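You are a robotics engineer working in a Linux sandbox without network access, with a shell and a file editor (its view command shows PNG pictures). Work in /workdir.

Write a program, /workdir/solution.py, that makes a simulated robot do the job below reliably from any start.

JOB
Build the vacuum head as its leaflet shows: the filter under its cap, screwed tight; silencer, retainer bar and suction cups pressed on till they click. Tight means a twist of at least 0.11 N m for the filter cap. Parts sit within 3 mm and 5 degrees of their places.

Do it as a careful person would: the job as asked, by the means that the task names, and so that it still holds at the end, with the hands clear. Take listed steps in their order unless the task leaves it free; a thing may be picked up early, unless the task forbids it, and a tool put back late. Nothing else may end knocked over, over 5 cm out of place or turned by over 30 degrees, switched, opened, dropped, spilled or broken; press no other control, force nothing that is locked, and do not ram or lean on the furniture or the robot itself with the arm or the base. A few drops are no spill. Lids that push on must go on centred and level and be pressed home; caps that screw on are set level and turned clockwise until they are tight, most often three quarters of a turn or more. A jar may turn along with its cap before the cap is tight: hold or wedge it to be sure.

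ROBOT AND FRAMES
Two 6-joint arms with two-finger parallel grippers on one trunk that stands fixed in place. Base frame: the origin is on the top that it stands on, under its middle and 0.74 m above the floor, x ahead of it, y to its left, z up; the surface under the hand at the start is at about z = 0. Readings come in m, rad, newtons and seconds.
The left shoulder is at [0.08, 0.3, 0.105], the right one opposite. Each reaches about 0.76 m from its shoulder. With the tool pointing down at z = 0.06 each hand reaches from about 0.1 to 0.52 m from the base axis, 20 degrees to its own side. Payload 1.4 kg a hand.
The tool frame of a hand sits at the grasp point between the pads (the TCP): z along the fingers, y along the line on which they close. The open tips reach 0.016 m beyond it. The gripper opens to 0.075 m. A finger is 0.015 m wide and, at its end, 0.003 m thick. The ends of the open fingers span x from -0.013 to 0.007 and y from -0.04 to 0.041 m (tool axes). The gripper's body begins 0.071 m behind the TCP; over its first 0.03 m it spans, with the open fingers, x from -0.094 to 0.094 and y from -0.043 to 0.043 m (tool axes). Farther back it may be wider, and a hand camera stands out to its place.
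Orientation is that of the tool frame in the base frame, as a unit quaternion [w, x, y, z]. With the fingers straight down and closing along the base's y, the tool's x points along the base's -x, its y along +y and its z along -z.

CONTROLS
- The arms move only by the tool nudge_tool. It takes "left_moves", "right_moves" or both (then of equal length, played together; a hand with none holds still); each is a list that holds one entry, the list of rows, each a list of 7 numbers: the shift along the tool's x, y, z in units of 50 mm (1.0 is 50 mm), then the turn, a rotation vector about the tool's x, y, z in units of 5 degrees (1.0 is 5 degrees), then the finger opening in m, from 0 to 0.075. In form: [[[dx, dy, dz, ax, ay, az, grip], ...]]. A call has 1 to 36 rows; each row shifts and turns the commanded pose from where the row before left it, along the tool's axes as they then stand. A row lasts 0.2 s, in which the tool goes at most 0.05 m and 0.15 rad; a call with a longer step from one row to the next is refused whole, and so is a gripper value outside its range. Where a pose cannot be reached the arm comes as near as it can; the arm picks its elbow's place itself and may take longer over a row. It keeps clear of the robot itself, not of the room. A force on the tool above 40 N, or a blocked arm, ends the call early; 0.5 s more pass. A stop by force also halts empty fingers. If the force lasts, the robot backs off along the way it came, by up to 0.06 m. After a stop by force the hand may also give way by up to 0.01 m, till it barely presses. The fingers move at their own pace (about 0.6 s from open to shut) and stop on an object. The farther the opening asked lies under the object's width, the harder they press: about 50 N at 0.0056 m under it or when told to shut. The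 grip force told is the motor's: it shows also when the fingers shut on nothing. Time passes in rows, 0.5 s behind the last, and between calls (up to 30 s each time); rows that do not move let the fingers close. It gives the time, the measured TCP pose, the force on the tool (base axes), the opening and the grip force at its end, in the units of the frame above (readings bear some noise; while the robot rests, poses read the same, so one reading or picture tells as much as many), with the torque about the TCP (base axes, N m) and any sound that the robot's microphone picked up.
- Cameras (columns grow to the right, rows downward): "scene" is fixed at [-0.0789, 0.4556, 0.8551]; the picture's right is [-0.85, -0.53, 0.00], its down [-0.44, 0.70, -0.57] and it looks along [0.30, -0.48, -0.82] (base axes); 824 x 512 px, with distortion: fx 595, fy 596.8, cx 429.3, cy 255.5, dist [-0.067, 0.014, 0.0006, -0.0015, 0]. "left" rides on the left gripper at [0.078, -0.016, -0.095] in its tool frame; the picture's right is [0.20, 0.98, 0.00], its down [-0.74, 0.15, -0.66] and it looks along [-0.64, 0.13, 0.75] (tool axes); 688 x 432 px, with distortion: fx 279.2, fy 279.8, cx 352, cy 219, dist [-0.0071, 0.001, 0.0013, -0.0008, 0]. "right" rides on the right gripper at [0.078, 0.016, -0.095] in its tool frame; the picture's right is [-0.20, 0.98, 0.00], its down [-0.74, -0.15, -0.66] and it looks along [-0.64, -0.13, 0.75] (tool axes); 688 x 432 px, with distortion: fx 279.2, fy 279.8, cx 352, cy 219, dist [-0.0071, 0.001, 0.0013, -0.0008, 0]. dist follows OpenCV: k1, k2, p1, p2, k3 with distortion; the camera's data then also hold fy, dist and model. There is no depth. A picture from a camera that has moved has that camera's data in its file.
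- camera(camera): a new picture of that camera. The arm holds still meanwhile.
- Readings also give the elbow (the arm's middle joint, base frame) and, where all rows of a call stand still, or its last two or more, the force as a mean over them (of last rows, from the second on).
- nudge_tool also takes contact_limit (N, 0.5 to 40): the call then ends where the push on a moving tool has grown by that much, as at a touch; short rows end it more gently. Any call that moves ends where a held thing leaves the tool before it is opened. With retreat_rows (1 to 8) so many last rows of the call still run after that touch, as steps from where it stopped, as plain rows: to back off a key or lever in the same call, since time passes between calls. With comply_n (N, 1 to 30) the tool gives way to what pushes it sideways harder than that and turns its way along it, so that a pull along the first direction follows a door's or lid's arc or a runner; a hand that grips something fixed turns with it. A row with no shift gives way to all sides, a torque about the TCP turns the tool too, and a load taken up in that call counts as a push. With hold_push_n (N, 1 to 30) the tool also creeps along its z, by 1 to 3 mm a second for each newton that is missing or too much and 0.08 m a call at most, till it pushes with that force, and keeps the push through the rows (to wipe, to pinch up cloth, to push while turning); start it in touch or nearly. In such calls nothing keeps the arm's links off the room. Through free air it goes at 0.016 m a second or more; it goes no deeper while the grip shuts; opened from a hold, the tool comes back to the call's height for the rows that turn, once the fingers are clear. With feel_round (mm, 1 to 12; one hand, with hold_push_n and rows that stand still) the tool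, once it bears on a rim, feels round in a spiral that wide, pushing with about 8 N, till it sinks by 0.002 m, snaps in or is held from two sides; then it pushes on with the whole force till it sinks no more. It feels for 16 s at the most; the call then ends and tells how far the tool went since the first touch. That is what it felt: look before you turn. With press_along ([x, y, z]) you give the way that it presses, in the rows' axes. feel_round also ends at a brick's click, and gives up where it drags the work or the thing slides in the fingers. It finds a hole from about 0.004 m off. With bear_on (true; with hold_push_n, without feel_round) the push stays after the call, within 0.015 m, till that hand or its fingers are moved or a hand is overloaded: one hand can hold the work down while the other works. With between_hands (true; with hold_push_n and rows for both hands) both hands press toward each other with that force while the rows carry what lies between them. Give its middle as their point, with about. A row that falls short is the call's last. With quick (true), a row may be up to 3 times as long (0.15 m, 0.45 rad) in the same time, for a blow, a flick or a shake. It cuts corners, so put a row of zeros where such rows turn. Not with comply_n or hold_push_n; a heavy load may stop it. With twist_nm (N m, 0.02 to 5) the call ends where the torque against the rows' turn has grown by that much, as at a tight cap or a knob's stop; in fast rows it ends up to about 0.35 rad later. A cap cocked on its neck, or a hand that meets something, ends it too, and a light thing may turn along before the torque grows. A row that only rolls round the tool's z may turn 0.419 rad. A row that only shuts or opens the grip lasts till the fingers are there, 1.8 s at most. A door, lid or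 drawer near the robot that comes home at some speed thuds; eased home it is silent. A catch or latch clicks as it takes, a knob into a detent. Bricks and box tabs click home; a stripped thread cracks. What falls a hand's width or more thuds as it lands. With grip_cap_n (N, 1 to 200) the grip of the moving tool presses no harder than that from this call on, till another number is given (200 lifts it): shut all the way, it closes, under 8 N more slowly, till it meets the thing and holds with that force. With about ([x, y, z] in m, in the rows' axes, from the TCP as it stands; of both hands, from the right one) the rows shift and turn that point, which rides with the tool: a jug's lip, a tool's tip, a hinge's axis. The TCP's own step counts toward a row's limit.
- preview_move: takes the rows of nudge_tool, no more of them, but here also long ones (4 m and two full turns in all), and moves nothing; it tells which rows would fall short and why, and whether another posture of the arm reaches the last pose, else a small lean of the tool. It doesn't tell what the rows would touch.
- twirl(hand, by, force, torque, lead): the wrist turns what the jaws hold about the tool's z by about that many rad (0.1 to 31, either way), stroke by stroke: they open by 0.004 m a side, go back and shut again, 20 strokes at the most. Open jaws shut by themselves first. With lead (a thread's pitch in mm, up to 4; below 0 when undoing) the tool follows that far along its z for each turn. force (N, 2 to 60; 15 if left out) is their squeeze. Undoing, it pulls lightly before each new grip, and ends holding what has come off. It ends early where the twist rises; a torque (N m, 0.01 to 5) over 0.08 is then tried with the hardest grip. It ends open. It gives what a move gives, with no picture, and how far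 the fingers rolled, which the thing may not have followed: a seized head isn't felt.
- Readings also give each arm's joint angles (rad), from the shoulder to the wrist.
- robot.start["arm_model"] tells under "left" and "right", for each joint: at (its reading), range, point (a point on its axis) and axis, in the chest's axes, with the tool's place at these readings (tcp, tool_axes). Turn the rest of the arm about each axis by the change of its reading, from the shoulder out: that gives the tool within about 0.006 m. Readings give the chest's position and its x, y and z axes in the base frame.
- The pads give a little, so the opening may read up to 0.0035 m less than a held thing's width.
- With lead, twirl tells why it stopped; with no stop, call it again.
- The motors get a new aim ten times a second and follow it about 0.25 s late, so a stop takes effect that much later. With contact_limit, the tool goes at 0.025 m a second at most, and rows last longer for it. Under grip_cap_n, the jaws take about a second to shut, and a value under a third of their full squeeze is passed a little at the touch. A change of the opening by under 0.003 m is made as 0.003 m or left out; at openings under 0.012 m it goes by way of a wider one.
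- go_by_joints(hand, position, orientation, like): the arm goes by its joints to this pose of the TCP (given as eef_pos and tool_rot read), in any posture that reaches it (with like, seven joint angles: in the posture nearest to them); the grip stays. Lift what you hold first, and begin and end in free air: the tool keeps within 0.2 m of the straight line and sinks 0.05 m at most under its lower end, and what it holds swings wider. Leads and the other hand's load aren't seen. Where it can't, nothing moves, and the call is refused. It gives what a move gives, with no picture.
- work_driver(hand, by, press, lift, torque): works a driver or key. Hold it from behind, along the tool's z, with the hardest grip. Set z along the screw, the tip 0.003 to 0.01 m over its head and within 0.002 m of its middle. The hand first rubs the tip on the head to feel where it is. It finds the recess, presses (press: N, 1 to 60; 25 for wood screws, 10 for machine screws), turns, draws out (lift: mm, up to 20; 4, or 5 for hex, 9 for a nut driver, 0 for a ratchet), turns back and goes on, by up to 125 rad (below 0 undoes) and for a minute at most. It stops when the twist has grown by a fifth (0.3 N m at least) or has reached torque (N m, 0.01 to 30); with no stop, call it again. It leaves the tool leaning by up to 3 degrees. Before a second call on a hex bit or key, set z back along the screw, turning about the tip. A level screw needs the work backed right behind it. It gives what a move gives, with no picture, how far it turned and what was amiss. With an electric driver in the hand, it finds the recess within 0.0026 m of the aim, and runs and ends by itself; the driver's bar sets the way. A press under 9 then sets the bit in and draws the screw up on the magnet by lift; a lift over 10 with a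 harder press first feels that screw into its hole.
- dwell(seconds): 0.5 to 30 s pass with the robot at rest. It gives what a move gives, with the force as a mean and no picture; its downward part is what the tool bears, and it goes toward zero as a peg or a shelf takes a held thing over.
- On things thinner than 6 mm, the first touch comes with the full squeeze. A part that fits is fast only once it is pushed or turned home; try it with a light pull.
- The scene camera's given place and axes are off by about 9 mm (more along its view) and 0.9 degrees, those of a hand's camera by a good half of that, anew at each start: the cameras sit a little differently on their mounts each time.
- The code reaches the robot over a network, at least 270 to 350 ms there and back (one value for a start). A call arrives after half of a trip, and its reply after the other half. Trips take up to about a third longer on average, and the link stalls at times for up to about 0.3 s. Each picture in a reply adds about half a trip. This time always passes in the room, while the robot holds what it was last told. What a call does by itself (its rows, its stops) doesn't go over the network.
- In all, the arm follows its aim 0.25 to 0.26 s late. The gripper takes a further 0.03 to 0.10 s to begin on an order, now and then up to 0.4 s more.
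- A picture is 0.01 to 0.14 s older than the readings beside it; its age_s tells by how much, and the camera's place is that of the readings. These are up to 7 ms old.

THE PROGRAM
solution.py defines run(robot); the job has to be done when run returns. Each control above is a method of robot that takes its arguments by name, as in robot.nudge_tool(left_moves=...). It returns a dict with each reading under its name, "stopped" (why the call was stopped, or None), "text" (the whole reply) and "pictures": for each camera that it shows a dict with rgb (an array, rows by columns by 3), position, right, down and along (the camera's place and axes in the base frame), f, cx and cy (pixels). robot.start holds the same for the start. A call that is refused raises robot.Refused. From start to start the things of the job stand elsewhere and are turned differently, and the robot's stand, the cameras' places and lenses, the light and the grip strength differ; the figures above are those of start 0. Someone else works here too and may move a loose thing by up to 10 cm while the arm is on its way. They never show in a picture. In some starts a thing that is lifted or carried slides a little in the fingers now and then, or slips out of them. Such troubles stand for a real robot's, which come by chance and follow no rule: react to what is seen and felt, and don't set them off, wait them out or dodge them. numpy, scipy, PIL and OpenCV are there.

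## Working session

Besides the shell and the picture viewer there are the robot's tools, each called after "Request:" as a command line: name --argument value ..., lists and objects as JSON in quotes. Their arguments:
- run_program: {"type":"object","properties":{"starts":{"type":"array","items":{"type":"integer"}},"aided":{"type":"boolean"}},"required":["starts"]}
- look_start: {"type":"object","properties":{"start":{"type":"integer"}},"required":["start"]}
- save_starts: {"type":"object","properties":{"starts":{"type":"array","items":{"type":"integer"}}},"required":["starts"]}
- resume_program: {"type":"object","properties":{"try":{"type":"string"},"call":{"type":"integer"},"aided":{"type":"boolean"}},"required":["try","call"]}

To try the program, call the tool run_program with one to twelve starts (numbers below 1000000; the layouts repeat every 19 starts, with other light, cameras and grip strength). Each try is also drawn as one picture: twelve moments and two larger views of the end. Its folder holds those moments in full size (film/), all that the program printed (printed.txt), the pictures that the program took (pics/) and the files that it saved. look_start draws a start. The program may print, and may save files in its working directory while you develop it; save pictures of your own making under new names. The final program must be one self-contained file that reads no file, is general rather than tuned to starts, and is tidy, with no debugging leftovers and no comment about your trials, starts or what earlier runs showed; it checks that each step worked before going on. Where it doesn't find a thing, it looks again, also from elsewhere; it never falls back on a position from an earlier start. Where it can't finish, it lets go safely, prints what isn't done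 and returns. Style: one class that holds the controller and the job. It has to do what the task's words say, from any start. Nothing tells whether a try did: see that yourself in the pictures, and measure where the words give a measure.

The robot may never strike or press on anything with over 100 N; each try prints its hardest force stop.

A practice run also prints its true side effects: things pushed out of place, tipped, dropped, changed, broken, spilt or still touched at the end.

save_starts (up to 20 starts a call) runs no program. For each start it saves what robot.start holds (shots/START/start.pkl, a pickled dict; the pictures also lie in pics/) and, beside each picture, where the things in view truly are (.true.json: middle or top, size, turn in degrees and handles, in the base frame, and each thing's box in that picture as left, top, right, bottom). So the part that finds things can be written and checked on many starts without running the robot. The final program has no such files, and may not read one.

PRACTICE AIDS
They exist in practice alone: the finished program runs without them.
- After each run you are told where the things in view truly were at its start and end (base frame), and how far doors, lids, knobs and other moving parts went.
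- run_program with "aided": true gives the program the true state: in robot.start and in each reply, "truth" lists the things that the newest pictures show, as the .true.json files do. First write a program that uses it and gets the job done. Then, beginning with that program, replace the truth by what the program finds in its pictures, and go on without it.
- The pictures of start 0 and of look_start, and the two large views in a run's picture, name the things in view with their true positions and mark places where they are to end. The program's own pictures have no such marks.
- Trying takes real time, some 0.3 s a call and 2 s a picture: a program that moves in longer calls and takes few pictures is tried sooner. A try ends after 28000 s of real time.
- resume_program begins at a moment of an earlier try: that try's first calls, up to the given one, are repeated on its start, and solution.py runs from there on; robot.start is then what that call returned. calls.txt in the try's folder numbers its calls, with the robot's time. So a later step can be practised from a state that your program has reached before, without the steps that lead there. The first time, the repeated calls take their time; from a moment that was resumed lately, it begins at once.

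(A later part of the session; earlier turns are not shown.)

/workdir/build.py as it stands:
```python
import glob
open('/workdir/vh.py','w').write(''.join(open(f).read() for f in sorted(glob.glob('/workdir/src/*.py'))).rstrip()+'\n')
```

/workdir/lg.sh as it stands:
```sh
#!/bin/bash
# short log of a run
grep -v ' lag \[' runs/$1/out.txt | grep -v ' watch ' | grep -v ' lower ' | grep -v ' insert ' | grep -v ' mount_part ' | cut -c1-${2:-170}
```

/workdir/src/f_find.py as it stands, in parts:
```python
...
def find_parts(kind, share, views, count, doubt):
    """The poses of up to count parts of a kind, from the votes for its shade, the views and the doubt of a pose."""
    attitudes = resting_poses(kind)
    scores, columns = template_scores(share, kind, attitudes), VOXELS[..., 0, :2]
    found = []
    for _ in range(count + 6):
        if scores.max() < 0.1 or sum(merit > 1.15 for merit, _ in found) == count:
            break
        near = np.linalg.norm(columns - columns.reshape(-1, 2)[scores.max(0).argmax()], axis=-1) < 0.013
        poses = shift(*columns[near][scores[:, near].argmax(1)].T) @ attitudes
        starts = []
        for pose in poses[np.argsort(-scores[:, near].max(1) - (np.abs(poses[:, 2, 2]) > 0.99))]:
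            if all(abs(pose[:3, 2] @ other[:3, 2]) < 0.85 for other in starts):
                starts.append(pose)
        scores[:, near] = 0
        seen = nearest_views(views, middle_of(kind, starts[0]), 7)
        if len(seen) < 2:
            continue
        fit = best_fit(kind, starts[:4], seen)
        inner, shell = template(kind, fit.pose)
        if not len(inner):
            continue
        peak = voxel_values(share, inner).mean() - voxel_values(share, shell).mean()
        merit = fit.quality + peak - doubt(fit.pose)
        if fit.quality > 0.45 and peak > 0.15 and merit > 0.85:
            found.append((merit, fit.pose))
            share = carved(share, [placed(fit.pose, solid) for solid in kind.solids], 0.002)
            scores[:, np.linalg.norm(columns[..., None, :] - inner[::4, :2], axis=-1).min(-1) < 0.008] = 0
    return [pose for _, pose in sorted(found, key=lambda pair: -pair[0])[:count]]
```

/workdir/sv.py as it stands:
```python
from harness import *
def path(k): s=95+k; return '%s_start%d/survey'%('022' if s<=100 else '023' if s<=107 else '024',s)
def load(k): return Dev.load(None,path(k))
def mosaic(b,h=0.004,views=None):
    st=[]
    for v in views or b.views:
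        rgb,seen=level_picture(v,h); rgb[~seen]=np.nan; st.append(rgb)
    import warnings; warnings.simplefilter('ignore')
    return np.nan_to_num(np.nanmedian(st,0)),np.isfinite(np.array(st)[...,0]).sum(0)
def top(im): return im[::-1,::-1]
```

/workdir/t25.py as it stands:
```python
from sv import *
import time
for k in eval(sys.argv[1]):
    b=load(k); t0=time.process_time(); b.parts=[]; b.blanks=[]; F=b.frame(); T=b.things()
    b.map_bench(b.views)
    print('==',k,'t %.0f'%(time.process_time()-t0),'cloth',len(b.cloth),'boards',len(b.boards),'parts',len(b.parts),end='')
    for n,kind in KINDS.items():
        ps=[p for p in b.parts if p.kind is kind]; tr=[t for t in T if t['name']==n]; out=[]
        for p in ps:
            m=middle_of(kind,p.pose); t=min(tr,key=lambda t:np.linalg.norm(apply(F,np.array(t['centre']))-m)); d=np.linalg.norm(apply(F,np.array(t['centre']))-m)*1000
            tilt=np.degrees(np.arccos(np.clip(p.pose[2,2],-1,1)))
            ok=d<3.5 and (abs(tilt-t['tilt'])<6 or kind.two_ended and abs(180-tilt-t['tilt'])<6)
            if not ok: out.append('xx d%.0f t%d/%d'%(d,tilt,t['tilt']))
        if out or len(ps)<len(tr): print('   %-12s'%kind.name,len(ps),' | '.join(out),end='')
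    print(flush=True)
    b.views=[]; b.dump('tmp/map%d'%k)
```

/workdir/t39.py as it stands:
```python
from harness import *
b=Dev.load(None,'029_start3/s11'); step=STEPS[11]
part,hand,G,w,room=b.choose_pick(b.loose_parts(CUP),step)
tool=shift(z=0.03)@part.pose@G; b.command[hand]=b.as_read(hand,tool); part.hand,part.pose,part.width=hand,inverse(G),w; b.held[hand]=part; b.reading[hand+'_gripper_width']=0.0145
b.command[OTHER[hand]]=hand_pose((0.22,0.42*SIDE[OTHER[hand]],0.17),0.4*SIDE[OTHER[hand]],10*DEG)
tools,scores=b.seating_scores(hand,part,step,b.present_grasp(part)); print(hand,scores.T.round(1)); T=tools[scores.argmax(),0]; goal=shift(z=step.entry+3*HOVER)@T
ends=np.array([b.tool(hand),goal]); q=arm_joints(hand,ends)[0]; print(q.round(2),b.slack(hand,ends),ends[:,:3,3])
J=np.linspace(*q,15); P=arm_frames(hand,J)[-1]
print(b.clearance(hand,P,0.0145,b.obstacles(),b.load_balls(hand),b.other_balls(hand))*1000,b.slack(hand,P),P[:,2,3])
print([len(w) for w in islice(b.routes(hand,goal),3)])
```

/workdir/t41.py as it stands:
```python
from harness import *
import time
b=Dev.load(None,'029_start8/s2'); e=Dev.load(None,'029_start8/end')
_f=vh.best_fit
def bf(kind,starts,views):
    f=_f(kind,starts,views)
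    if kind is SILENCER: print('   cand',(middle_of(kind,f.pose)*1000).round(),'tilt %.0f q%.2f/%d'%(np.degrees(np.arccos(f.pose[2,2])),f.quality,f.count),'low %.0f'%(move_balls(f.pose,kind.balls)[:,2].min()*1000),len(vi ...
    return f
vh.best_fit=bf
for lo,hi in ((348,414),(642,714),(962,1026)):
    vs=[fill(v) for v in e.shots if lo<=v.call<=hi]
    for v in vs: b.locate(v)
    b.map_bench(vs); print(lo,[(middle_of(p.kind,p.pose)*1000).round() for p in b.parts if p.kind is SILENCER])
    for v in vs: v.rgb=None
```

```bash
cd /workdir; export OMP_NUM_THREADS=1 OPENBLAS_NUM_THREADS=1
sed -i "s/b=Dev.load(None,'029_start8\/s2');/b=Dev.load(None,'029_start8\/s2'); b.blanks=[];/" t41.py
(time python3 t39.py) > tmp/d0.txt 2>&1 & (time python3 t41.py) > tmp/d1.txt 2>&1; wait; tail -8 tmp/d0.txt; tail -70 tmp/d1.txt
```

```text
 [-1.38 -0.46  2.3   1.28 -0.52  1.61]] [0.1586 0.2863] [[ 0.2858 -0.145   0.0618]
 [ 0.2093  0.1653  0.1376]]
[ 31.0463  34.7348  18.277   15.4625   2.1274  -5.4351   0.2738  -6.9    -12.0939  -6.9682  -2.2411   5.3142   3.7388  12.2439  10.3708] [0.1586 0.1723 0.1859 0.1995 0.213  0.2264 0.2397 0.2528 0.2658 0.2787 0.2914 0.3038 0.3138 0.2999 0.2863] [0.0618 0.0787 0.0942 0.108  0.12   0.1303 0.1388 0.1454 0.15   0.1527 0.1535 0.1523 0.1492 0.1443 0.1376]
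[93]

real	0m3.675s
user	0m3.502s
sys	0m0.120s
348 []
   cand [ 315. -284.   -2.] tilt 179 q0.71/187 low -24 7
   cand [ 315. -284.   -2.] tilt 179 q0.71/185 low -24 7
   cand [ 318. -155.   -6.] tilt 0 q0.92/182 low -28 7
   cand [ 318. -155.   -5.] tilt 0 q0.91/190 low -28 7
   cand [ 316. -151.   -4.] tilt 15 q0.89/187 low -26 7
   cand [103. 331.  25.] tilt 72 q0.53/268 low 12 4
   cand [ 327. -279.    3.] tilt 58 q0.68/225 low -13 7
   cand [ 367. -479.    1.] tilt 72 q0.59/111 low -12 6
   cand [ 314. -480.    3.] tilt 91 q0.48/183 low -6 6
   cand [329. 525.   8.] tilt 56 q0.42/296 low -8 6
   cand [ 126. -211.   38.] tilt 140 q0.63/126 low 16 2
   cand [279. 525.   8.] tilt 84 q0.60/168 low -2 3
   cand [ 363. -467.   11.] tilt 33 q0.42/298 low -10 6
   cand [531. 233.  14.] tilt 51 q0.57/230 low -4 3
   cand [355. -51.  12.] tilt 53 q0.33/343 low -5 6
   cand [553. 455.  23.] tilt 129 q0.34/281 low 2 4
   cand [107. 425.  17.] tilt 85 q0.55/153 low 7 2
   cand [ 545. -423.   -4.] tilt 104 q0.36/242 low -17 3
   cand [ 240. -570.   19.] tilt 58 q0.35/128 low 3 2
   cand [ 96. 414.  22.] tilt 61 q0.47/129 low 7 2
   cand [ 455. -404.   -1.] tilt 180 q0.69/208 low -23 7
   cand [ 455. -404.   -2.] tilt 179 q0.72/186 low -24 7
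   cand [ 458. -275.   -6.] tilt 0 q0.92/184 low -28 7
   cand [ 458. -275.   -6.] tilt 0 q0.92/186 low -28 7
   cand [  78. -150.    8.] tilt 105 q0.32/177 low -5 3
   cand [ 455. -164.   -1.] tilt 180 q0.70/208 low -23 7
   cand [ 381. -544.   20.] tilt 121 q0.46/116 low 1 2
   cand [ 455. -164.   -2.] tilt 179 q0.72/186 low -24 7
   cand [458. -35.  -6.] tilt 0 q0.92/182 low -28 7
   cand [ 371. -559.   10.] tilt 71 q0.41/157 low -3 2
   cand [458. -35.  -5.] tilt 0 q0.92/187 low -28 7
   cand [ 366. -555.   13.] tilt 81 q0.41/161 low 1 2
642 []
   cand [ 314. -289.    9.] tilt 117 q0.56/351 low -8 7
   cand [ 317. -155.   -6.] tilt 1 q0.93/183 low -28 7
   cand [ 314. -282.   -1.] tilt 0 q0.72/225 low -24 7
   cand [ 313. -284.    2.] tilt 1 q0.78/200 low -21 7
   cand [ 318. -155.   -6.] tilt 1 q0.92/175 low -28 7
   cand [ 325. -155.    8.] tilt 113 q0.54/324 low -8 7
   cand [ 327. -278.    3.] tilt 60 q0.71/219 low -12 7
   cand [ 368. -479.   -0.] tilt 75 q0.66/90 low -12 6
   cand [330. 512.  10.] tilt 179 q0.39/248 low -12 6
   cand [ 312. -480.    6.] tilt 53 q0.52/238 low -11 6
   cand [280. 517.  11.] tilt 56 q0.51/305 low -5 6
   cand [278. 517.   7.] tilt 81 q0.57/304 low -4 6
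   cand [336. 524.   8.] tilt 63 q0.47/187 low -6 4
   cand [ 364. -467.    8.] tilt 139 q0.45/240 low -14 6
   cand [ 83. 420.   0.] tilt 107 q0.33/152 low -14 2
   cand [362. -49.  11.] tilt 66 q0.36/182 low -2 3
   cand [320.  79.  14.] tilt 76 q0.42/216 low 2 3
   cand [ 213. -550.   31.] tilt 59 q0.48/130 low 16 2
   cand [114. 325.  14.] tilt 178 q0.35/299 low -8 4
   cand [561. 452.  16.] tilt 46 q0.34/204 low -3 3
   cand [ 454. -414.    7.] tilt 63 q0.59/307 low -7 7
   cand [ 458. -275.   -6.] tilt 1 q0.94/181 low -28 7
   cand [ 454. -402.   -1.] tilt 0 q0.72/225 low -24 7
   cand [543. 531.  24.] tilt 123 q0.51/189 low 5 3
   cand [ 453. -404.    2.] tilt 1 q0.78/201 low -21 7
   cand [553. 541.  19.] tilt 122 q0.47/182 low 0 3
   cand [ 454. -174.    7.] tilt 63 q0.60/306 low -7 7
   cand [ 443. -548.   14.] tilt 123 q0.71/115 low -5 2
   cand [458. -35.  -6.] tilt 1 q0.94/181 low -28 7
   cand [ 454. -162.   -1.] tilt 0 q0.72/227 low -24 7
   cand [ 339. -531.   25.] tilt 121 q0.52/127 low 6 2
962 [array([ 303., -668.,   14.])]

real	4m20.866s
user	4m20.444s
sys	0m0.737s
```

```bash
cd /workdir; sed -i 's/if len(seen) < 2:/if len(seen) < 3:/' src/f_find.py; python3 build.py; printf "import sys; sys.path.insert(0,'/workdir')\nfrom tr import *\ndef run(robot): full(robot)\n" > solution.py; cp -r src tmp/src_031
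df -h /workdir | tail -1; du -sh runs
```

```text
/dev/vda        252G  6.5G   75G   8% /
4.7G	runs
```

Request:
run_program --starts '[11,12,13,14,15,16,17,18,8]' --aided true

```text
start 11: the program ran to its end; ended at 1338 s after 733 calls; force stops 0; side effects: none; picture: runs/031_start11/film.png
truly, at the start (base frame, m): vacuum head body middle [0.369, 0.054, 0.039], turned 14.0 degrees; cup stem middle [0.305, 0.336, 0.026], turned -104.0 degrees; cup stem middle [0.358, 0.206, 0.027], turned 84.0 degrees; cup stem middle [0.261, 0.288, 0.037], turned 85.0 degrees; cup stem middle [0.318, 0.214, 0.035], turned 117.0 degrees; air filter middle [0.255, -0.205, 0.025], turned -26.0 degrees; retainer bar middle [0.327, 0.305, 0.02], turned -97.0 degrees; suction cup middle [0.373, -0.215, 0.012], turned 150.0 degrees; suction cup middle [0.38, -0.079, 0.012], turned 15.0 degrees; suction cup middle [0.442, -0.291, 0.012], turned 82.0 degrees; suction cup middle [0.262, -0.242, 0.02], turned 90.0 degrees; filter cap middle [0.322, -0.17, 0.029], turned 90.0 degrees; silencer middle [0.343, -0.317, 0.01], turned 121.0 degrees; stem board middle [0.291, 0.309, 0.013], turned -95.0 degrees; teal t-shirt middle [0.365, -0.431, 0.011], its own corners (two of the hem, then the upper outer ends) [[0.485, -0.407, 0.013], [0.483, -0.472, 0.009], [0.397, -0.501, 0.009], [0.398, -0.358, 0.011]], the middle of its top edge [0.49, -0.428, 0.008], 28% lying open; cup board middle [0.29, -0.17, 0.01], turned -90.0 degrees
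truly, at the end (base frame, m): vacuum head body middle [0.369, 0.054, 0.039], turned 14.0 degrees; cup stem middle [0.417, 0.034, 0.076], turned -91.0 degrees; cup stem middle [0.39, 0.027, 0.076], turned -40.0 degrees; cup stem middle [0.363, 0.02, 0.076], turned 101.0 degrees; retainer bar middle [0.376, 0.023, 0.075], turned 14.0 degrees; suction cup middle [0.39, 0.027, 0.107], turned 164.0 degrees; suction cup middle [0.336, 0.014, 0.107], turned 30.0 degrees; suction cup middle [0.417, 0.034, 0.107], turned 105.0 degrees; suction cup middle [0.363, 0.02, 0.107], turned 74.0 degrees; filter cap middle [0.326, 0.075, 0.086], turned 63.0 degrees; silencer middle [0.4, 0.093, 0.077], turned 59.0 degrees; stem board middle [0.291, 0.309, 0.013], turned -95.0 degrees; teal t-shirt middle [0.365, -0.431, 0.011], its own corners (two of the hem, then the upper outer ends) [[0.485, -0.407, 0.013], [0.483, -0.472, 0.009], [0.397, -0.501, 0.009], [0.398, -0.358, 0.011]], the middle of its top edge [0.49, -0.428, 0.008], 28% lying open; yellow t-shirt middle [0.315, 0.569, 0.011], its own corners (two of the hem, then the upper outer ends) [[0.435, 0.593, 0.013], [0.433, 0.528, 0.009], [0.347, 0.499, 0.009], [0.348, 0.642, 0.011]], the middle of its top edge [0.44, 0.572, 0.008], 27% lying open; cup board middle [0.29, -0.17, 0.01], turned -90.0 degrees; backup pack leaflet middle [0.621, 0.502, 0.133], turned -90.0 degrees
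The vacuum head is built.

start 12: the program ran to its end; ended at 1438 s after 762 calls; force stops 0; side effects: none; picture: runs/031_start12/film.png
truly, at the start (base frame, m): vacuum head body middle [0.232, -0.091, 0.039], turned 0.0 degrees; cup stem middle [0.243, 0.176, 0.037], turned 57.0 degrees; cup stem middle [0.171, 0.05, 0.008], turned 139.0 degrees; air filter middle [0.276, -0.297, 0.025], turned 90.0 degrees; retainer bar middle [0.31, 0.161, 0.02], turned -126.0 degrees; suction cup middle [0.203, -0.201, 0.012], turned 67.0 degrees; suction cup middle [0.228, -0.441, 0.012], turned 80.0 degrees; suction cup middle [0.246, -0.222, 0.02], turned 87.0 degrees; suction cup middle [0.208, -0.332, 0.02], turned 111.0 degrees; filter cap middle [0.335, -0.334, 0.016], turned 13.0 degrees; silencer middle [0.345, -0.244, 0.01], turned -13.0 degrees; backup pack leaflet middle [0.571, 0.352, 0.133], turned -90.0 degrees; cup board middle [0.24, -0.32, 0.01], turned -90.0 degrees; stem board middle [0.279, 0.181, 0.013], turned -123.0 degrees; yellow t-shirt middle [0.265, 0.419, 0.011], its own corners (two of the hem, then the upper outer ends) [[0.385, 0.443, 0.013], [0.383, 0.378, 0.009], [0.297, 0.349, 0.009], [0.298, 0.492, 0.011]], the middle of its top edge [0.39, 0.422, 0.008], 27% lying open; box leaflet middle [0.571, -0.512, 0.133], turned -90.0 degrees
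truly, at the end (base frame, m): vacuum head body middle [0.232, -0.091, 0.039], turned 0.0 degrees; cup stem middle [0.218, -0.122, 0.076], turned -60.0 degrees; cup stem middle [0.246, -0.122, 0.076], turned -45.0 degrees; cup stem middle [0.19, -0.122, 0.076], turned 57.0 degrees; cup stem middle [0.274, -0.122, 0.076], turned 138.0 degrees; retainer bar middle [0.232, -0.122, 0.075], turned 1.0 degrees; suction cup middle [0.274, -0.122, 0.107], turned -67.0 degrees; suction cup middle [0.246, -0.122, 0.107], turned 170.0 degrees; suction cup middle [0.19, -0.122, 0.107], turned 87.0 degrees; suction cup middle [0.218, -0.122, 0.107], turned 141.0 degrees; filter cap middle [0.196, -0.06, 0.086], turned 166.0 degrees; silencer middle [0.272, -0.06, 0.077], turned 59.0 degrees; yellow t-shirt middle [0.265, 0.419, 0.011], its own corners (two of the hem, then the upper outer ends) [[0.385, 0.443, 0.013], [0.383, 0.378, 0.009], [0.297, 0.349, 0.009], [0.298, 0.492, 0.011]], the middle of its top edge [0.39, 0.422, 0.008], 27% lying open; cup board middle [0.24, -0.32, 0.01], turned -90.0 degrees; teal t-shirt middle [0.315, -0.581, 0.011], its own corners (two of the hem, then the upper outer ends) [[0.435, -0.557, 0.013], [0.433, -0.622, 0.009], [0.347, -0.651, 0.009], [0.348, -0.508, 0.011]], the middle of its top edge [0.44, -0.578, 0.008], 28% lying open; stem board middle [0.279, 0.181, 0.013], turned -123.0 degrees
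stem: it slipped out of the fingers
The vacuum head is built.

start 13: the program ran to its end; ended at 1430 s after 751 calls; force stops 0; side effects: none; picture: runs/031_start13/film.png
truly, at the start (base frame, m): vacuum head body middle [0.205, -0.027, 0.039], turned 86.0 degrees; cup stem middle [0.182, 0.097, 0.027], turned 93.0 degrees; cup stem middle [0.293, 0.259, 0.027], turned -42.0 degrees; cup stem middle [0.27, 0.317, 0.035], turned 29.0 degrees; air filter middle [0.28, -0.291, 0.025], turned 74.0 degrees; retainer bar middle [0.244, 0.223, 0.02], turned -99.0 degrees; suction cup middle [0.206, -0.18, 0.02], turned 126.0 degrees; suction cup middle [0.328, -0.209, 0.012], turned 77.0 degrees; suction cup middle [0.307, -0.151, 0.012], turned 101.0 degrees; suction cup middle [0.239, -0.304, 0.02], turned -160.0 degrees; filter cap middle [0.149, -0.161, 0.017], turned 86.0 degrees; silencer middle [0.309, -0.385, 0.01], turned 30.0 degrees; backup pack leaflet middle [0.571, 0.402, 0.133], turned -90.0 degrees; cup board middle [0.24, -0.27, 0.01], turned -90.0 degrees; box leaflet middle [0.571, -0.462, 0.133], turned -90.0 degrees; stem board middle [0.21, 0.229, 0.013], turned -99.0 degrees
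truly, at the end (base frame, m): vacuum head body middle [0.205, -0.027, 0.039], turned 86.0 degrees; cup stem middle [0.233, -0.071, 0.076], turned 15.0 degrees; cup stem middle [0.238, 0.012, 0.076], turned -81.0 degrees; cup stem middle [0.237, -0.016, 0.076], turned -62.0 degrees; cup stem middle [0.235, -0.043, 0.076], turned -6.0 degrees; retainer bar middle [0.236, -0.03, 0.075], turned -94.0 degrees; suction cup middle [0.235, -0.043, 0.107], turned 117.0 degrees; suction cup middle [0.233, -0.071, 0.107], turned 163.0 degrees; suction cup middle [0.238, 0.012, 0.107], turned 113.0 degrees; suction cup middle [0.237, -0.016, 0.107], turned -134.0 degrees; filter cap middle [0.171, -0.061, 0.086], turned 28.0 degrees; silencer middle [0.177, 0.015, 0.077], turned -46.0 degrees; yellow t-shirt middle [0.265, 0.469, 0.011], its own corners (two of the hem, then the upper outer ends) [[0.385, 0.493, 0.013], [0.383, 0.428, 0.009], [0.297, 0.399, 0.009], [0.298, 0.542, 0.011]], the middle of its top edge [0.39, 0.472, 0.008], 27% lying open; teal t-shirt middle [0.315, -0.531, 0.011], its own corners (two of the hem, then the upper outer ends) [[0.435, -0.507, 0.013], [0.433, -0.572, 0.009], [0.347, -0.601, 0.009], [0.348, -0.458, 0.011]], the middle of its top edge [0.44, -0.528, 0.008], 28% lying open; cup board middle [0.24, -0.27, 0.01], turned -90.0 degrees; stem board middle [0.21, 0.229, 0.013], turned -99.0 degrees
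The vacuum head is built.

start 14: the program ran to its end; ended at 2483 s after 1313 calls; force stops 0; side effects: none; picture: runs/031_start14/film.png
truly, at the start (base frame, m): vacuum head body middle [0.36, -0.068, 0.039], turned 10.0 degrees; cup stem middle [0.38, 0.188, 0.027], turned 30.0 degrees; cup stem middle [0.325, 0.253, 0.035], turned -146.0 degrees; cup stem middle [0.274, 0.269, 0.027], turned -7.0 degrees; air filter middle [0.375, -0.405, 0.017], turned 145.0 degrees; retainer bar middle [0.337, 0.154, 0.02], turned -93.0 degrees; suction cup middle [0.351, -0.345, 0.02], turned 89.0 degrees; suction cup middle [0.318, -0.203, 0.012], turned -89.0 degrees; suction cup middle [0.279, -0.278, 0.02], turned 27.0 degrees; suction cup middle [0.287, -0.442, 0.012], turned 57.0 degrees; filter cap middle [0.27, -0.375, 0.025], turned 55.0 degrees; silencer middle [0.399, -0.188, 0.01], turned -159.0 degrees; cup board middle [0.29, -0.32, 0.01], turned -90.0 degrees; yellow t-shirt middle [0.315, 0.419, 0.011], its own corners (two of the hem, then the upper outer ends) [[0.435, 0.443, 0.013], [0.433, 0.378, 0.009], [0.347, 0.349, 0.009], [0.348, 0.492, 0.011]], the middle of its top edge [0.44, 0.422, 0.008], 27% lying open; stem board middle [0.302, 0.156, 0.013], turned -93.0 degrees; backup pack leaflet middle [0.621, 0.352, 0.133], turned -90.0 degrees
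truly, at the end (base frame, m): vacuum head body middle [0.36, -0.068, 0.039], turned 10.0 degrees; cup stem middle [0.407, -0.091, 0.076], turned -64.0 degrees; cup stem middle [0.38, -0.096, 0.076], turned 129.0 degrees; cup stem middle [0.352, -0.101, 0.076], turned -54.0 degrees; cup stem middle [0.324, -0.106, 0.076], turned 52.0 degrees; retainer bar middle [0.189, -0.114, 0.006], turned 1.0 degrees; suction cup middle [0.351, -0.345, 0.02], turned 89.0 degrees; suction cup middle [0.318, -0.203, 0.012], turned -89.0 degrees; suction cup middle [0.279, -0.278, 0.02], turned 27.0 degrees; suction cup middle [0.287, -0.442, 0.012], turned 57.0 degrees; filter cap middle [0.32, -0.044, 0.086], turned 176.0 degrees; silencer middle [0.394, -0.03, 0.077], turned -97.0 degrees; yellow t-shirt middle [0.315, 0.419, 0.011], its own corners (two of the hem, then the upper outer ends) [[0.435, 0.443, 0.013], [0.433, 0.378, 0.009], [0.347, 0.349, 0.009], [0.348, 0.492, 0.011]], the middle of its top edge [0.44, 0.422, 0.008], 27% lying open; cup board middle [0.29, -0.32, 0.01], turned -90.0 degrees; teal t-shirt middle [0.365, -0.581, 0.011], its own corners (two of the hem, then the upper outer ends) [[0.485, -0.557, 0.013], [0.483, -0.622, 0.009], [0.397, -0.651, 0.009], [0.398, -0.508, 0.011]], the middle of its top edge [0.49, -0.578, 0.008], 28% lying open; stem board middle [0.302, 0.156, 0.013], turned -93.0 degrees
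filter cap: the way is blocked
retainer bar: it does not show in the fingers
retainer bar: it does not show in the fingers
retainer bar: it does not show in the fingers
retainer bar: no hand can get at it
retainer bar: no hand can get at it
retainer bar: no hand can get at it
retainer bar: no hand can get at it
retainer bar: no hand can get at it
retainer bar: no hand can get at it
retainer bar: no hand can get at it
retainer bar: no hand can get at it
retainer bar: no hand can get at it
retainer bar: no hand can get at it
retainer bar: no hand can get at it
Not done: retainer bar, suction cup, suction cup, suction cup, suction cup

start 15: the program ran to its end; ended at 4543 s after 2427 calls; force stops 1, the hardest at 40 N; side effects: none; picture: runs/031_start15/film.png
truly, at the start (base frame, m): vacuum head body middle [0.206, 0.128, 0.039], turned 88.0 degrees; cup stem middle [0.293, 0.245, 0.027], turned -165.0 degrees; cup stem middle [0.303, 0.466, 0.027], turned -93.0 degrees; cup stem middle [0.221, 0.253, 0.027], turned 71.0 degrees; air filter middle [0.25, -0.065, 0.025], turned -163.0 degrees; retainer bar middle [0.275, 0.36, 0.02], turned -90.0 degrees; suction cup middle [0.127, -0.003, 0.012], turned -127.0 degrees; suction cup middle [0.246, -0.024, 0.02], turned 139.0 degrees; suction cup middle [0.304, 0.0, 0.012], turned 151.0 degrees; suction cup middle [0.332, -0.153, 0.012], turned -50.0 degrees; filter cap middle [0.236, -0.146, 0.025], turned -177.0 degrees; silencer middle [0.272, -0.184, 0.032], turned 90.0 degrees; teal t-shirt middle [0.315, -0.381, 0.011], its own corners (two of the hem, then the upper outer ends) [[0.435, -0.357, 0.013], [0.433, -0.422, 0.009], [0.347, -0.451, 0.009], [0.348, -0.308, 0.011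]], the middle of its top edge [0.44, -0.378, 0.008], 28% lying open; box leaflet middle [0.571, -0.312, 0.133], turned -90.0 degrees; stem board middle [0.24, 0.36, 0.013], turned -90.0 degrees; vacuum head leaflet middle [0.571, 0.12, 0.133], turned -90.0 degrees
truly, at the end (base frame, m): vacuum head body middle [0.228, -0.088, 0.043], turned 127.0 degrees; cup stem middle [0.262, -0.079, 0.079], turned 37.0 degrees; cup stem middle [0.279, -0.101, 0.08], turned 130.0 degrees; cup stem middle [0.245, -0.056, 0.078], turned -107.0 degrees; cup stem middle [0.228, -0.033, 0.077], turned -129.0 degrees; retainer bar middle [0.253, -0.067, 0.079], turned 126.0 degrees; suction cup middle [0.279, -0.1, 0.112], turned -164.0 degrees; suction cup middle [0.229, -0.032, 0.109], turned 142.0 degrees; suction cup middle [0.262, -0.077, 0.111], turned 148.0 degrees; suction cup middle [0.245, -0.055, 0.11], turned -179.0 degrees; filter cap middle [0.225, -0.133, 0.092], turned 97.0 degrees; silencer middle [0.18, -0.072, 0.081], turned -103.0 degrees; stem board middle [0.24, 0.36, 0.013], turned -90.0 degrees; teal t-shirt middle [0.314, -0.431, 0.013], its own corners (two of the hem, then the upper outer ends) [[0.417, -0.366, 0.012], [0.439, -0.43, 0.01], [0.366, -0.485, 0.009], [0.32, -0.355, 0.016]], the middle of its top edge [0.43, -0.385, 0.01], 27% lying open; cup board middle [0.244, -0.269, 0.01], turned -110.0 degrees; yellow t-shirt middle [0.265, 0.619, 0.011], its own corners (two of the hem, then the upper outer ends) [[0.385, 0.643, 0.013], [0.383, 0.578, 0.009], [0.297, 0.549, 0.009], [0.298, 0.692, 0.011]], the middle of its top edge [0.39, 0.622, 0.008], 27% lying open
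filter: it is no longer there
filter cap: the body has been moved
silencer: the body has been moved
silencer: it has shifted in the fingers
silencer: it has slid in the fingers
silencer: it slipped out of the fingers
stem: the body has been moved
stem: the body has been moved
stem: it does not show in the fingers
stem: the body has been moved
stem: the body has been moved
stem: the body has been moved
stem: the body has been moved
stem: the body has been moved
retainer bar: it does not go into its place
suction cup: it is no longer there
suction cup: it does not show in the fingers
suction cup: it has slid in the fingers
suction cup: the body has been moved
suction cup: it is no longer there
suction cup: it is nowhere to be seen
suction cup: it is no longer there
suction cup: it is nowhere to be seen
The vacuum head is built.

start 16: the program ran to its end; ended at 1375 s after 747 calls; force stops 0; side effects: none; picture: runs/031_start16/film.png
truly, at the start (base frame, m): vacuum head body middle [0.369, 0.008, 0.039], turned -143.0 degrees; cup stem middle [0.377, 0.297, 0.027], turned -72.0 degrees; cup stem middle [0.295, 0.358, 0.035], turned -3.0 degrees; cup stem middle [0.372, 0.189, 0.027], turned -149.0 degrees; cup stem middle [0.247, 0.153, 0.027], turned -149.0 degrees; air filter middle [0.379, -0.262, 0.017], turned -11.0 degrees; retainer bar middle [0.325, 0.26, 0.02], turned -90.0 degrees; suction cup middle [0.253, -0.34, 0.012], turned 149.0 degrees; suction cup middle [0.359, -0.308, 0.02], turned -123.0 degrees; suction cup middle [0.199, -0.127, 0.012], turned 110.0 degrees; filter cap middle [0.304, -0.211, 0.025], turned 133.0 degrees; silencer middle [0.356, -0.186, 0.018], turned -156.0 degrees; stem board middle [0.29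, 0.26, 0.013], turned -90.0 degrees; cup board middle [0.29, -0.22, 0.01], turned -90.0 degrees; teal t-shirt middle [0.365, -0.481, 0.011], its own corners (two of the hem, then the upper outer ends) [[0.485, -0.457, 0.013], [0.483, -0.522, 0.009], [0.397, -0.551, 0.009], [0.398, -0.408, 0.011]], the middle of its top edge [0.49, -0.478, 0.008], 28% lying open; box leaflet middle [0.621, -0.412, 0.133], turned -90.0 degrees
truly, at the end (base frame, m): vacuum head body middle [0.369, 0.009, 0.039], turned -143.0 degrees; cup stem middle [0.317, 0.008, 0.076], turned 68.0 degrees; cup stem middle [0.384, 0.059, 0.076], turned -7.0 degrees; cup stem middle [0.339, 0.025, 0.076], turned 84.0 degrees; cup stem middle [0.362, 0.042, 0.076], turned -169.0 degrees; retainer bar middle [0.35, 0.033, 0.075], turned 37.0 degrees; suction cup middle [0.384, 0.059, 0.107], turned -156.0 degrees; suction cup middle [0.317, 0.008, 0.107], turned 112.0 degrees; suction cup middle [0.339, 0.025, 0.107], turned -114.0 degrees; suction cup middle [0.362, 0.042, 0.107], turned 129.0 degrees; filter cap middle [0.417, 0.005, 0.086], turned -67.0 degrees; silencer middle [0.356, -0.04, 0.077], turned -173.0 degrees; yellow t-shirt middle [0.315, 0.519, 0.011], its own corners (two of the hem, then the upper outer ends) [[0.435, 0.543, 0.013], [0.433, 0.478, 0.009], [0.347, 0.449, 0.009], [0.348, 0.592, 0.011]], the middle of its top edge [0.44, 0.522, 0.008], 27% lying open; stem board middle [0.29, 0.26, 0.013], turned -90.0 degrees; teal t-shirt middle [0.365, -0.481, 0.011], its own corners (two of the hem, then the upper outer ends) [[0.485, -0.457, 0.013], [0.483, -0.522, 0.009], [0.397, -0.551, 0.009], [0.398, -0.408, 0.011]], the middle of its top edge [0.49, -0.478, 0.008], 28%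 lying open; cup board middle [0.29, -0.22, 0.01], turned -90.0 degrees
silencer: the fingers did not get hold of it
The vacuum head is built.

start 17: the program ran to its end; ended at 1496 s after 804 calls; force stops 0; side effects: none; picture: runs/031_start17/film.png
truly, at the start (base frame, m): vacuum head body middle [0.343, 0.001, 0.039], turned -150.0 degrees; cup stem middle [0.26, 0.378, 0.027], turned -75.0 degrees; cup stem middle [0.377, 0.144, 0.027], turned 40.0 degrees; cup stem middle [0.318, 0.142, 0.027], turned -58.0 degrees; cup stem middle [0.319, 0.369, 0.027], turned -67.0 degrees; air filter middle [0.272, -0.308, 0.025], turned 98.0 degrees; retainer bar middle [0.325, 0.26, 0.02], turned -90.0 degrees; suction cup middle [0.199, -0.121, 0.012], turned 161.0 degrees; suction cup middle [0.285, -0.261, 0.02], turned -92.0 degrees; suction cup middle [0.348, -0.34, 0.012], turned 71.0 degrees; filter cap middle [0.388, -0.327, 0.017], turned -75.0 degrees; silencer middle [0.381, -0.234, 0.01], turned 130.0 degrees; stem board middle [0.29, 0.26, 0.013], turned -90.0 degrees; cup board middle [0.29, -0.22, 0.01], turned -90.0 degrees; teal t-shirt middle [0.365, -0.481, 0.011], its own corners (two of the hem, then the upper outer ends) [[0.485, -0.457, 0.013], [0.483, -0.522, 0.009], [0.397, -0.551, 0.009], [0.398, -0.408, 0.011]], the middle of its top edge [0.49, -0.478, 0.008], 28% lying open; box leaflet middle [0.621, -0.412, 0.133], turned -90.0 degrees
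truly, at the end (base frame, m): vacuum head body middle [0.343, 0.001, 0.039], turned -150.0 degrees; cup stem middle [0.291, 0.007, 0.076], turned -94.0 degrees; cup stem middle [0.315, 0.021, 0.076], turned -126.0 degrees; cup stem middle [0.339, 0.035, 0.076], turned 93.0 degrees; cup stem middle [0.364, 0.049, 0.076], turned -74.0 degrees; retainer bar middle [0.327, 0.028, 0.075], turned 30.0 degrees; suction cup middle [0.315, 0.021, 0.107], turned -94.0 degrees; suction cup middle [0.364, 0.049, 0.107], turned -150.0 degrees; suction cup middle [0.339, 0.035, 0.107], turned 15.0 degrees; suction cup middle [0.291, 0.007, 0.107], turned 174.0 degrees; filter cap middle [0.389, -0.008, 0.086], turned 154.0 degrees; silencer middle [0.323, -0.046, 0.077], turned 154.0 degrees; yellow t-shirt middle [0.315, 0.519, 0.011], its own corners (two of the hem, then the upper outer ends) [[0.435, 0.543, 0.013], [0.433, 0.478, 0.009], [0.347, 0.449, 0.009], [0.348, 0.592, 0.011]], the middle of its top edge [0.44, 0.522, 0.008], 27% lying open; teal t-shirt middle [0.365, -0.481, 0.011], its own corners (two of the hem, then the upper outer ends) [[0.485, -0.457, 0.013], [0.483, -0.522, 0.009], [0.397, -0.551, 0.009], [0.398, -0.408, 0.011]], the middle of its top edge [0.49, -0.478, 0.008], 28% lying open; stem board middle [0.29, 0.26, 0.013], turned -90.0 degrees; cup board middle [0.29, -0.22, 0.01], turned -90.0 degrees
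stem: it slipped out of the fingers
The vacuum head is built.

start 18: the program ran to its end; ended at 4907 s after 2595 calls; force stops 1, the hardest at 40 N; side effects: none; picture: runs/031_start18/film.png
truly, at the start (base frame, m): vacuum head body middle [0.172, 0.01, 0.039], turned -173.0 degrees; cup stem middle [0.276, 0.306, 0.027], turned -84.0 degrees; cup stem middle [0.192, 0.164, 0.035], turned -145.0 degrees; cup stem middle [0.143, 0.111, 0.008], turned 177.0 degrees; air filter middle [0.202, -0.097, 0.009], turned 0.0 degrees; retainer bar middle [0.225, 0.26, 0.02], turned -90.0 degrees; suction cup middle [0.223, -0.246, 0.02], turned 115.0 degrees; suction cup middle [0.236, -0.335, 0.012], turned -77.0 degrees; suction cup middle [0.122, -0.111, 0.012], turned -139.0 degrees; suction cup middle [0.177, -0.268, 0.02], turned -80.0 degrees; filter cap middle [0.411, -0.195, 0.017], turned -2.0 degrees; silencer middle [0.203, -0.197, 0.018], turned -162.0 degrees; box leaflet middle [0.521, -0.412, 0.133], turned -90.0 degrees; backup pack leaflet middle [0.521, 0.452, 0.133], turned -90.0 degrees; stem board middle [0.19, 0.26, 0.013], turned -90.0 degrees; teal t-shirt middle [0.265, -0.481, 0.011], its own corners (two of the hem, then the upper outer ends) [[0.385, -0.457, 0.013], [0.383, -0.522, 0.009], [0.297, -0.551, 0.009], [0.298, -0.408, 0.011]], the middle of its top edge [0.39, -0.478, 0.008], 28% lying open
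truly, at the end (base frame, m): vacuum head body middle [0.174, 0.008, 0.039], turned -171.0 degrees; cup stem middle [0.183, 0.041, 0.076], turned -162.0 degrees; cup stem middle [0.21, 0.046, 0.076], turned 60.0 degrees; retainer bar middle [0.169, 0.039, 0.075], turned -171.0 degrees; suction cup middle [0.155, 0.037, 0.107], turned 35.0 degrees; suction cup middle [-0.058, -0.096, 0.01], turned -150.0 degrees; suction cup middle [0.183, 0.041, 0.107], turned -53.0 degrees; suction cup middle [0.21, 0.046, 0.107], turned -161.0 degrees; filter cap middle [0.215, -0.016, 0.086], turned 41.0 degrees; silencer middle [0.14, -0.029, 0.077], turned -141.0 degrees; teal t-shirt middle [0.265, -0.481, 0.011], its own corners (two of the hem, then the upper outer ends) [[0.385, -0.457, 0.013], [0.383, -0.522, 0.009], [0.297, -0.551, 0.009], [0.298, -0.408, 0.011]], the middle of its top edge [0.39, -0.478, 0.008], 28% lying open; yellow t-shirt middle [0.215, 0.519, 0.011], its own corners (two of the hem, then the upper outer ends) [[0.335, 0.543, 0.013], [0.333, 0.478, 0.009], [0.247, 0.449, 0.009], [0.248, 0.592, 0.011]], the middle of its top edge [0.34, 0.522, 0.008], 27% lying open; stem board middle [0.19, 0.26, 0.013], turned -90.0 degrees; cup board middle [0.19, -0.22, 0.01], turned -90.0 degrees; backup pack leaflet middle [0.521, 0.452, 0.133], turned -90.0 degrees; box leaflet middle [0.523, -0.412, 0.133], turned -91.0 degrees
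filter cap: the fingers did not get hold of it
filter cap: the fingers did not get hold of it
filter cap: the fingers did not get hold of it
suction cup: the way is blocked
suction cup: the body is no longer there
suction cup: the body has been moved
suction cup: it is not in its place
suction cup: no hand can get at it
suction cup: no hand can get at it
suction cup: no hand can get at it
suction cup: no hand can get at it
suction cup: no hand can get at it
suction cup: no hand can get at it
suction cup: no hand can get at it
suction cup: no hand can get at it
suction cup: no hand can get at it
suction cup: no hand can get at it
suction cup: no hand can get at it
Not done: suction cup

start 8: the program ran to its end; ended at 1337 s after 727 calls; force stops 0; side effects: none; picture: runs/031_start8/film.png
truly, at the start (base frame, m): vacuum head body middle [0.373, 0.018, 0.039], turned -71.0 degrees; cup stem middle [0.382, 0.366, 0.027], turned 13.0 degrees; cup stem middle [0.347, 0.169, 0.027], turned 148.0 degrees; cup stem middle [0.368, 0.214, 0.027], turned -77.0 degrees; cup stem middle [0.283, 0.183, 0.035], turned -12.0 degrees; air filter middle [0.283, -0.087, 0.009], turned 180.0 degrees; retainer bar middle [0.336, 0.264, 0.02], turned -110.0 degrees; suction cup middle [0.263, -0.28, 0.02], turned 17.0 degrees; suction cup middle [0.335, -0.337, 0.012], turned -3.0 degrees; suction cup middle [0.262, -0.244, 0.02], turned 90.0 degrees; suction cup middle [0.286, -0.337, 0.012], turned -179.0 degrees; filter cap middle [0.391, -0.232, 0.021], turned -14.0 degrees; silencer middle [0.386, -0.201, 0.01], turned 124.0 degrees; stem board middle [0.303, 0.276, 0.013], turned -110.0 degrees; cup board middle [0.29, -0.22, 0.01], turned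 -90.0 degrees; teal t-shirt middle [0.365, -0.481, 0.011], its own corners (two of the hem, then the upper outer ends) [[0.485, -0.457, 0.013], [0.483, -0.522, 0.009], [0.397, -0.551, 0.009], [0.398, -0.408, 0.011]], the middle of its top edge [0.49, -0.478, 0.008], 28% lying open
truly, at the end (base frame, m): vacuum head body middle [0.373, 0.018, 0.039], turned -71.0 degrees; cup stem middle [0.357, -0.031, 0.076], turned -86.0 degrees; cup stem middle [0.348, -0.005, 0.076], turned 75.0 degrees; cup stem middle [0.339, 0.021, 0.076], turned 72.0 degrees; cup stem middle [0.33, 0.048, 0.076], turned 171.0 degrees; retainer bar middle [0.344, 0.008, 0.075], turned -71.0 degrees; suction cup middle [0.33, 0.048, 0.107], turned -40.0 degrees; suction cup middle [0.357, -0.031, 0.107], turned 34.0 degrees; suction cup middle [0.339, 0.021, 0.107], turned 3.0 degrees; suction cup middle [0.348, -0.005, 0.107], turned -146.0 degrees; filter cap middle [0.391, 0.062, 0.086], turned -115.0 degrees; silencer middle [0.415, -0.01, 0.077], turned -177.0 degrees; yellow t-shirt middle [0.315, 0.519, 0.011], its own corners (two of the hem, then the upper outer ends) [[0.435, 0.543, 0.013], [0.433, 0.478, 0.009], [0.347, 0.449, 0.009], [0.348, 0.592, 0.011]], the middle of its top edge [0.44, 0.522, 0.008], 27% lying open; teal t-shirt middle [0.365, -0.481, 0.011], its own corners (two of the hem, then the upper outer ends) [[0.485, -0.457, 0.013], [0.483, -0.522, 0.009], [0.397, -0.551, 0.009], [0.398, -0.408, 0.011]], the middle of its top edge [0.49, -0.478, 0.008], 28% lying open; stem board middle [0.303, 0.276, 0.013], turned -110.0 degrees; cup board middle [0.29, -0.22, 0.01], turned -90.0 degrees
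stem: it has shifted in the fingers
stem: it has shifted in the fingers
The vacuum head is built.
```

```bash
cd /workdir
./lg.sh 031_start14 150 | sed -n '/=== step 7/,$p' | head -70; ./lg.sh 031_start14 150 | sed -n '/=== step 1 /,/=== step 2/p' | head -40
```

```text
=== step 7 retainer bar call 535
  #535 t1025 cpu120 pick retainer bar left T[ 4  0 15] 0.0320 0.0120
    take left True w 31.5 of 32.0 N 45.3 err [-0.4  0.5 -1.5] tilt 30 h 29 q1.00/97
    held 2 [True, True] d [ 2.2 -0.1  2.1] ang 0.1 q0.19/161 at [  1.6 -30.6 119.1] true [  2.7 -30.9 118. ] tilt 1
    held 2 [True, True] d [-5.3  2.9 10.2] ang 0.3 q0.44/202 at [ -0.1 -34.7 102.3] true [  0.5 -31.6 113. ] tilt 0
    held 2 [True, True] d [0. 0. 0.] ang 0.0 q0.16/177 at [  1.3 -30.5 112.6] true [  1.2 -27.6 123. ] tilt 1
    SETBACK it does not show in the fingers
  SETBACK it does not show in the fingers
    held 2 [True, True] d [0. 0. 0.] ang 0.0 q0.18/191 at [ -1.1 -30.4 111.2] true [ -1.7 -27.1 122. ] tilt 0
    SETBACK it does not show in the fingers
  SETBACK it does not show in the fingers
    held 2 [True, True] d [0. 0. 0.] ang 0.0 q0.20/195 at [ -0.1 -30.5 122.2] true [ -0.7 -27.3 133. ] tilt 1
    SETBACK it does not show in the fingers
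  SETBACK it does not show in the fingers
#580 t1115 cpu133 set_down retainer bar
  #587 t1132 cpu133 survey
    #597 no travel left T[316  -1 165]
    #597 no travel left T[316  -1 150]
    #597 no travel left T[316  -1 135]
    #615 no travel left T[217 443 171]
    #615 no travel left T[217 443 156]
    #615 no travel left T[217 443 141]
    #627 no travel right T[316   1 165]
    #627 no travel right T[316   1 150]
    #627 no travel right T[316   1 135]
    #645 no travel right T[ 217 -443  171]
    #645 no travel right T[ 217 -443  156]
    #645 no travel right T[ 217 -443  141]
    #645 t1230 cpu136 find_body L18
    map 2 2 bar cup cup cup cup
  #645 t1230 cpu156 make_room retainer bar
    SETBACK no hand can get at it
  SETBACK no hand can get at it
  #645 t1230 cpu156 survey
    #660 no travel left T[271  25 173]
    #660 no travel left T[271  25 158]
    #660 no travel left T[271  25 143]
    #693 no travel right T[271 -25 173]
    #693 no travel right T[271 -25 158]
    #693 no travel right T[271 -25 143]
    #711 t1353 cpu157 find_body L20
    map 2 2 bar cup cup cup cup
  #711 t1353 cpu174 make_room retainer bar
    SETBACK no hand can get at it
  SETBACK no hand can get at it
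  #711 t1353 cpu174 survey
    #726 no travel left T[253  30 168]
    #726 no travel left T[253  30 153]
    #726 no travel left T[253  30 138]
    #741 no travel left T[220 442 167]
    #741 no travel left T[220 442 152]
    #741 no travel left T[220 442 137]
    #753 no travel right T[306  13 171]
    #753 no travel right T[306  13 156]
    #753 no travel right T[306  13 141]
    #753 no travel right T[253 -30 168]
    #753 no travel right T[253 -30 153]
    #753 no travel right T[253 -30 138]
    #768 no travel right T[ 220 -442  167]
    #768 no travel right T[ 220 -442  152]
    #768 no travel right T[ 220 -442  137]
    #768 t1468 cpu175 find_body L17
    map 2 2 bar cup cup cup cup
  #768 t1468 cpu189 make_room retainer bar
    SETBACK no hand can get at it
  SETBACK no hand can get at it
  #768 t1468 cpu189 survey
    #840 t1592 cpu190 find_body L22
    map 2 2 bar cup cup cup cup
  #840 t1592 cpu208 make_room retainer bar
=== step 1 filter cap call 165
  #165 t298 cpu53 pick filter cap right T[ 0 -1 17] 0.0332 0.0120
    #169 PREVIEW T[ 278 -371   27] right hand would fall short: row 33, 34, 35 (row 33: the arm would meet the robot's body; short by 0.007 m and 0.01
    #170 PREVIEW T[ 278 -371   27] right hand would fall short: row 33, 34, 35 (row 33: the arm would meet the robot's body; short by 0.005 m and 0.01
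    #171 PREVIEW T[ 278 -371   27] right hand would fall short: row 33, 34, 35 (row 33: the arm would meet the robot's body; short by 0.007 m and 0.01
    #171 no travel right T[ 249 -372   55]
    #173 !! ["right hand out of reach, approached as far as the arm can: row 13 (row 13: the arm would meet the robot's body; short by 0.021 m and 0.0
    #173 no travel right T[ 249 -372   55]
    SETBACK the way is blocked
  SETBACK the way is blocked
  #173 t318 cpu60 pick filter cap right T[  0 -10  12] 0.0332 0.0120
    take right True w 33.3 of 33.2 N 20.6 err [ 0.3  0.5 -0.9] tilt 14 h 36 q0.76/83
  #181 t334 cpu60 hand_over filter cap filter cap
    held 2 ['-', '-'] d [ 1.7 -0.1  0.4] ang 1.2 q0.80/135 at [-67.9  -9.8 135.2] true [-66.7  -9.6 135. ] tilt 76
    take left True w 33.3 of 33.2 N 20.8 err [-0.7 -0.8 -0.3] tilt 87 h 137 q0.79/76
    held 2 [True, True] d [0.4 0.  1.6] ang 0.9 q0.97/109 at [-34.8  32.5 128.6] true [-33.9  32.4 128. ] tilt 0
    lined 3 [True, True] q0.97/108 miss [-0.3 -0.6  0.4] at [-36.4  30.6 123.9] true [-36.2  30.8 123. ] tilt 1
      -> 0.0066
    lined 3 [True, True] q0.95/109 miss [ 0.3 -0.3  1.2] at [-36.1  31.  124.7] true [-35.2  30.6 124. ] tilt 1
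      -> -0.0003
  seat offset 0.0049 q ['q0.92/173', 'q0.92/173', 'q0.92/173', 'q0.48/162', 'q0.37/158', 'q0.37/154', 'q0.28/153'] true [-35.2  30.6  90. ] tilt 0
  #249 t447 cpu70 screw_on filter cap
    #288 !! [] stopped in row 33 (right hand): the torque grew by the amount asked; the commanded pose is now the measured one
    #293 !! [] stopped in row 3 (right hand): the torque grew by the amount asked; the commanded pose is now the measured one
  seat offset 0.0006 q ['q0.90/172', 'q0.90/172', 'q0.51/176', 'q0.40/176', 'q0.38/173', 'q0.25/171', 'q0.24/169'] true [-35.2  30.6  86. ] tilt 0
=== step 2 silencer call 302
```

```bash
cd /workdir; cat v.py; cat t35.py; export OMP_NUM_THREADS=1 OPENBLAS_NUM_THREADS=1; python3 v.py 031_start14/end 538 560 2 1
```

```text
"""v.py RUN/pkl first last [cols scale]: montage of shots by call number, with the body outline"""
from harness import *
b=Dev.load(None,sys.argv[1]); lo,hi=int(sys.argv[2]),int(sys.argv[3]); cols=int(sys.argv[4]) if len(sys.argv)>4 else 3; sc=float(sys.argv[5]) if len(sys.argv)>5 else 0.72
ims=[]
for v in b.shots:
    if lo<=v.call<=hi:
        fill(v); im=v.rgb
        if len(sys.argv)>6: im=overlay(v,body_outline,b.body)
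        im=cv2.resize(im[::-1,::-1],None,fx=sc,fy=sc,interpolation=cv2.INTER_AREA); cv2.putText(im,'%d %s %s'%(v.call,v.hand,getattr(v,'anchored','')),(5,15),0,0.5,(255,0,0)); ims.append(im)
sheet(ims,cols,'tmp/m.png',1.3)
"""t35.py RUN/pkl calls...: crops round the TCP of the holder (first view's hand), zoomed"""
from harness import *
b=Dev.load(None,sys.argv[1]); lo,hi=int(sys.argv[2]),int(sys.argv[3]); half=float(sys.argv[4]) if len(sys.argv)>4 else 0.045
vs=[fill(v) for v in b.shots if lo<=v.call<=hi]; ims=[]
for v in vs:
    if v.hand==vs[0].hand: p=(v.tool@shift(z=0.012))[:3,3]
    im=crop(v,p,half,330); cv2.putText(im,'%d %s %s'%(v.call,v.hand,getattr(v,'anchored','')),(5,15),0,0.5,(255,0,0)); ims.append(im)
sheet(ims,4,'tmp/m.png',1.4)
```

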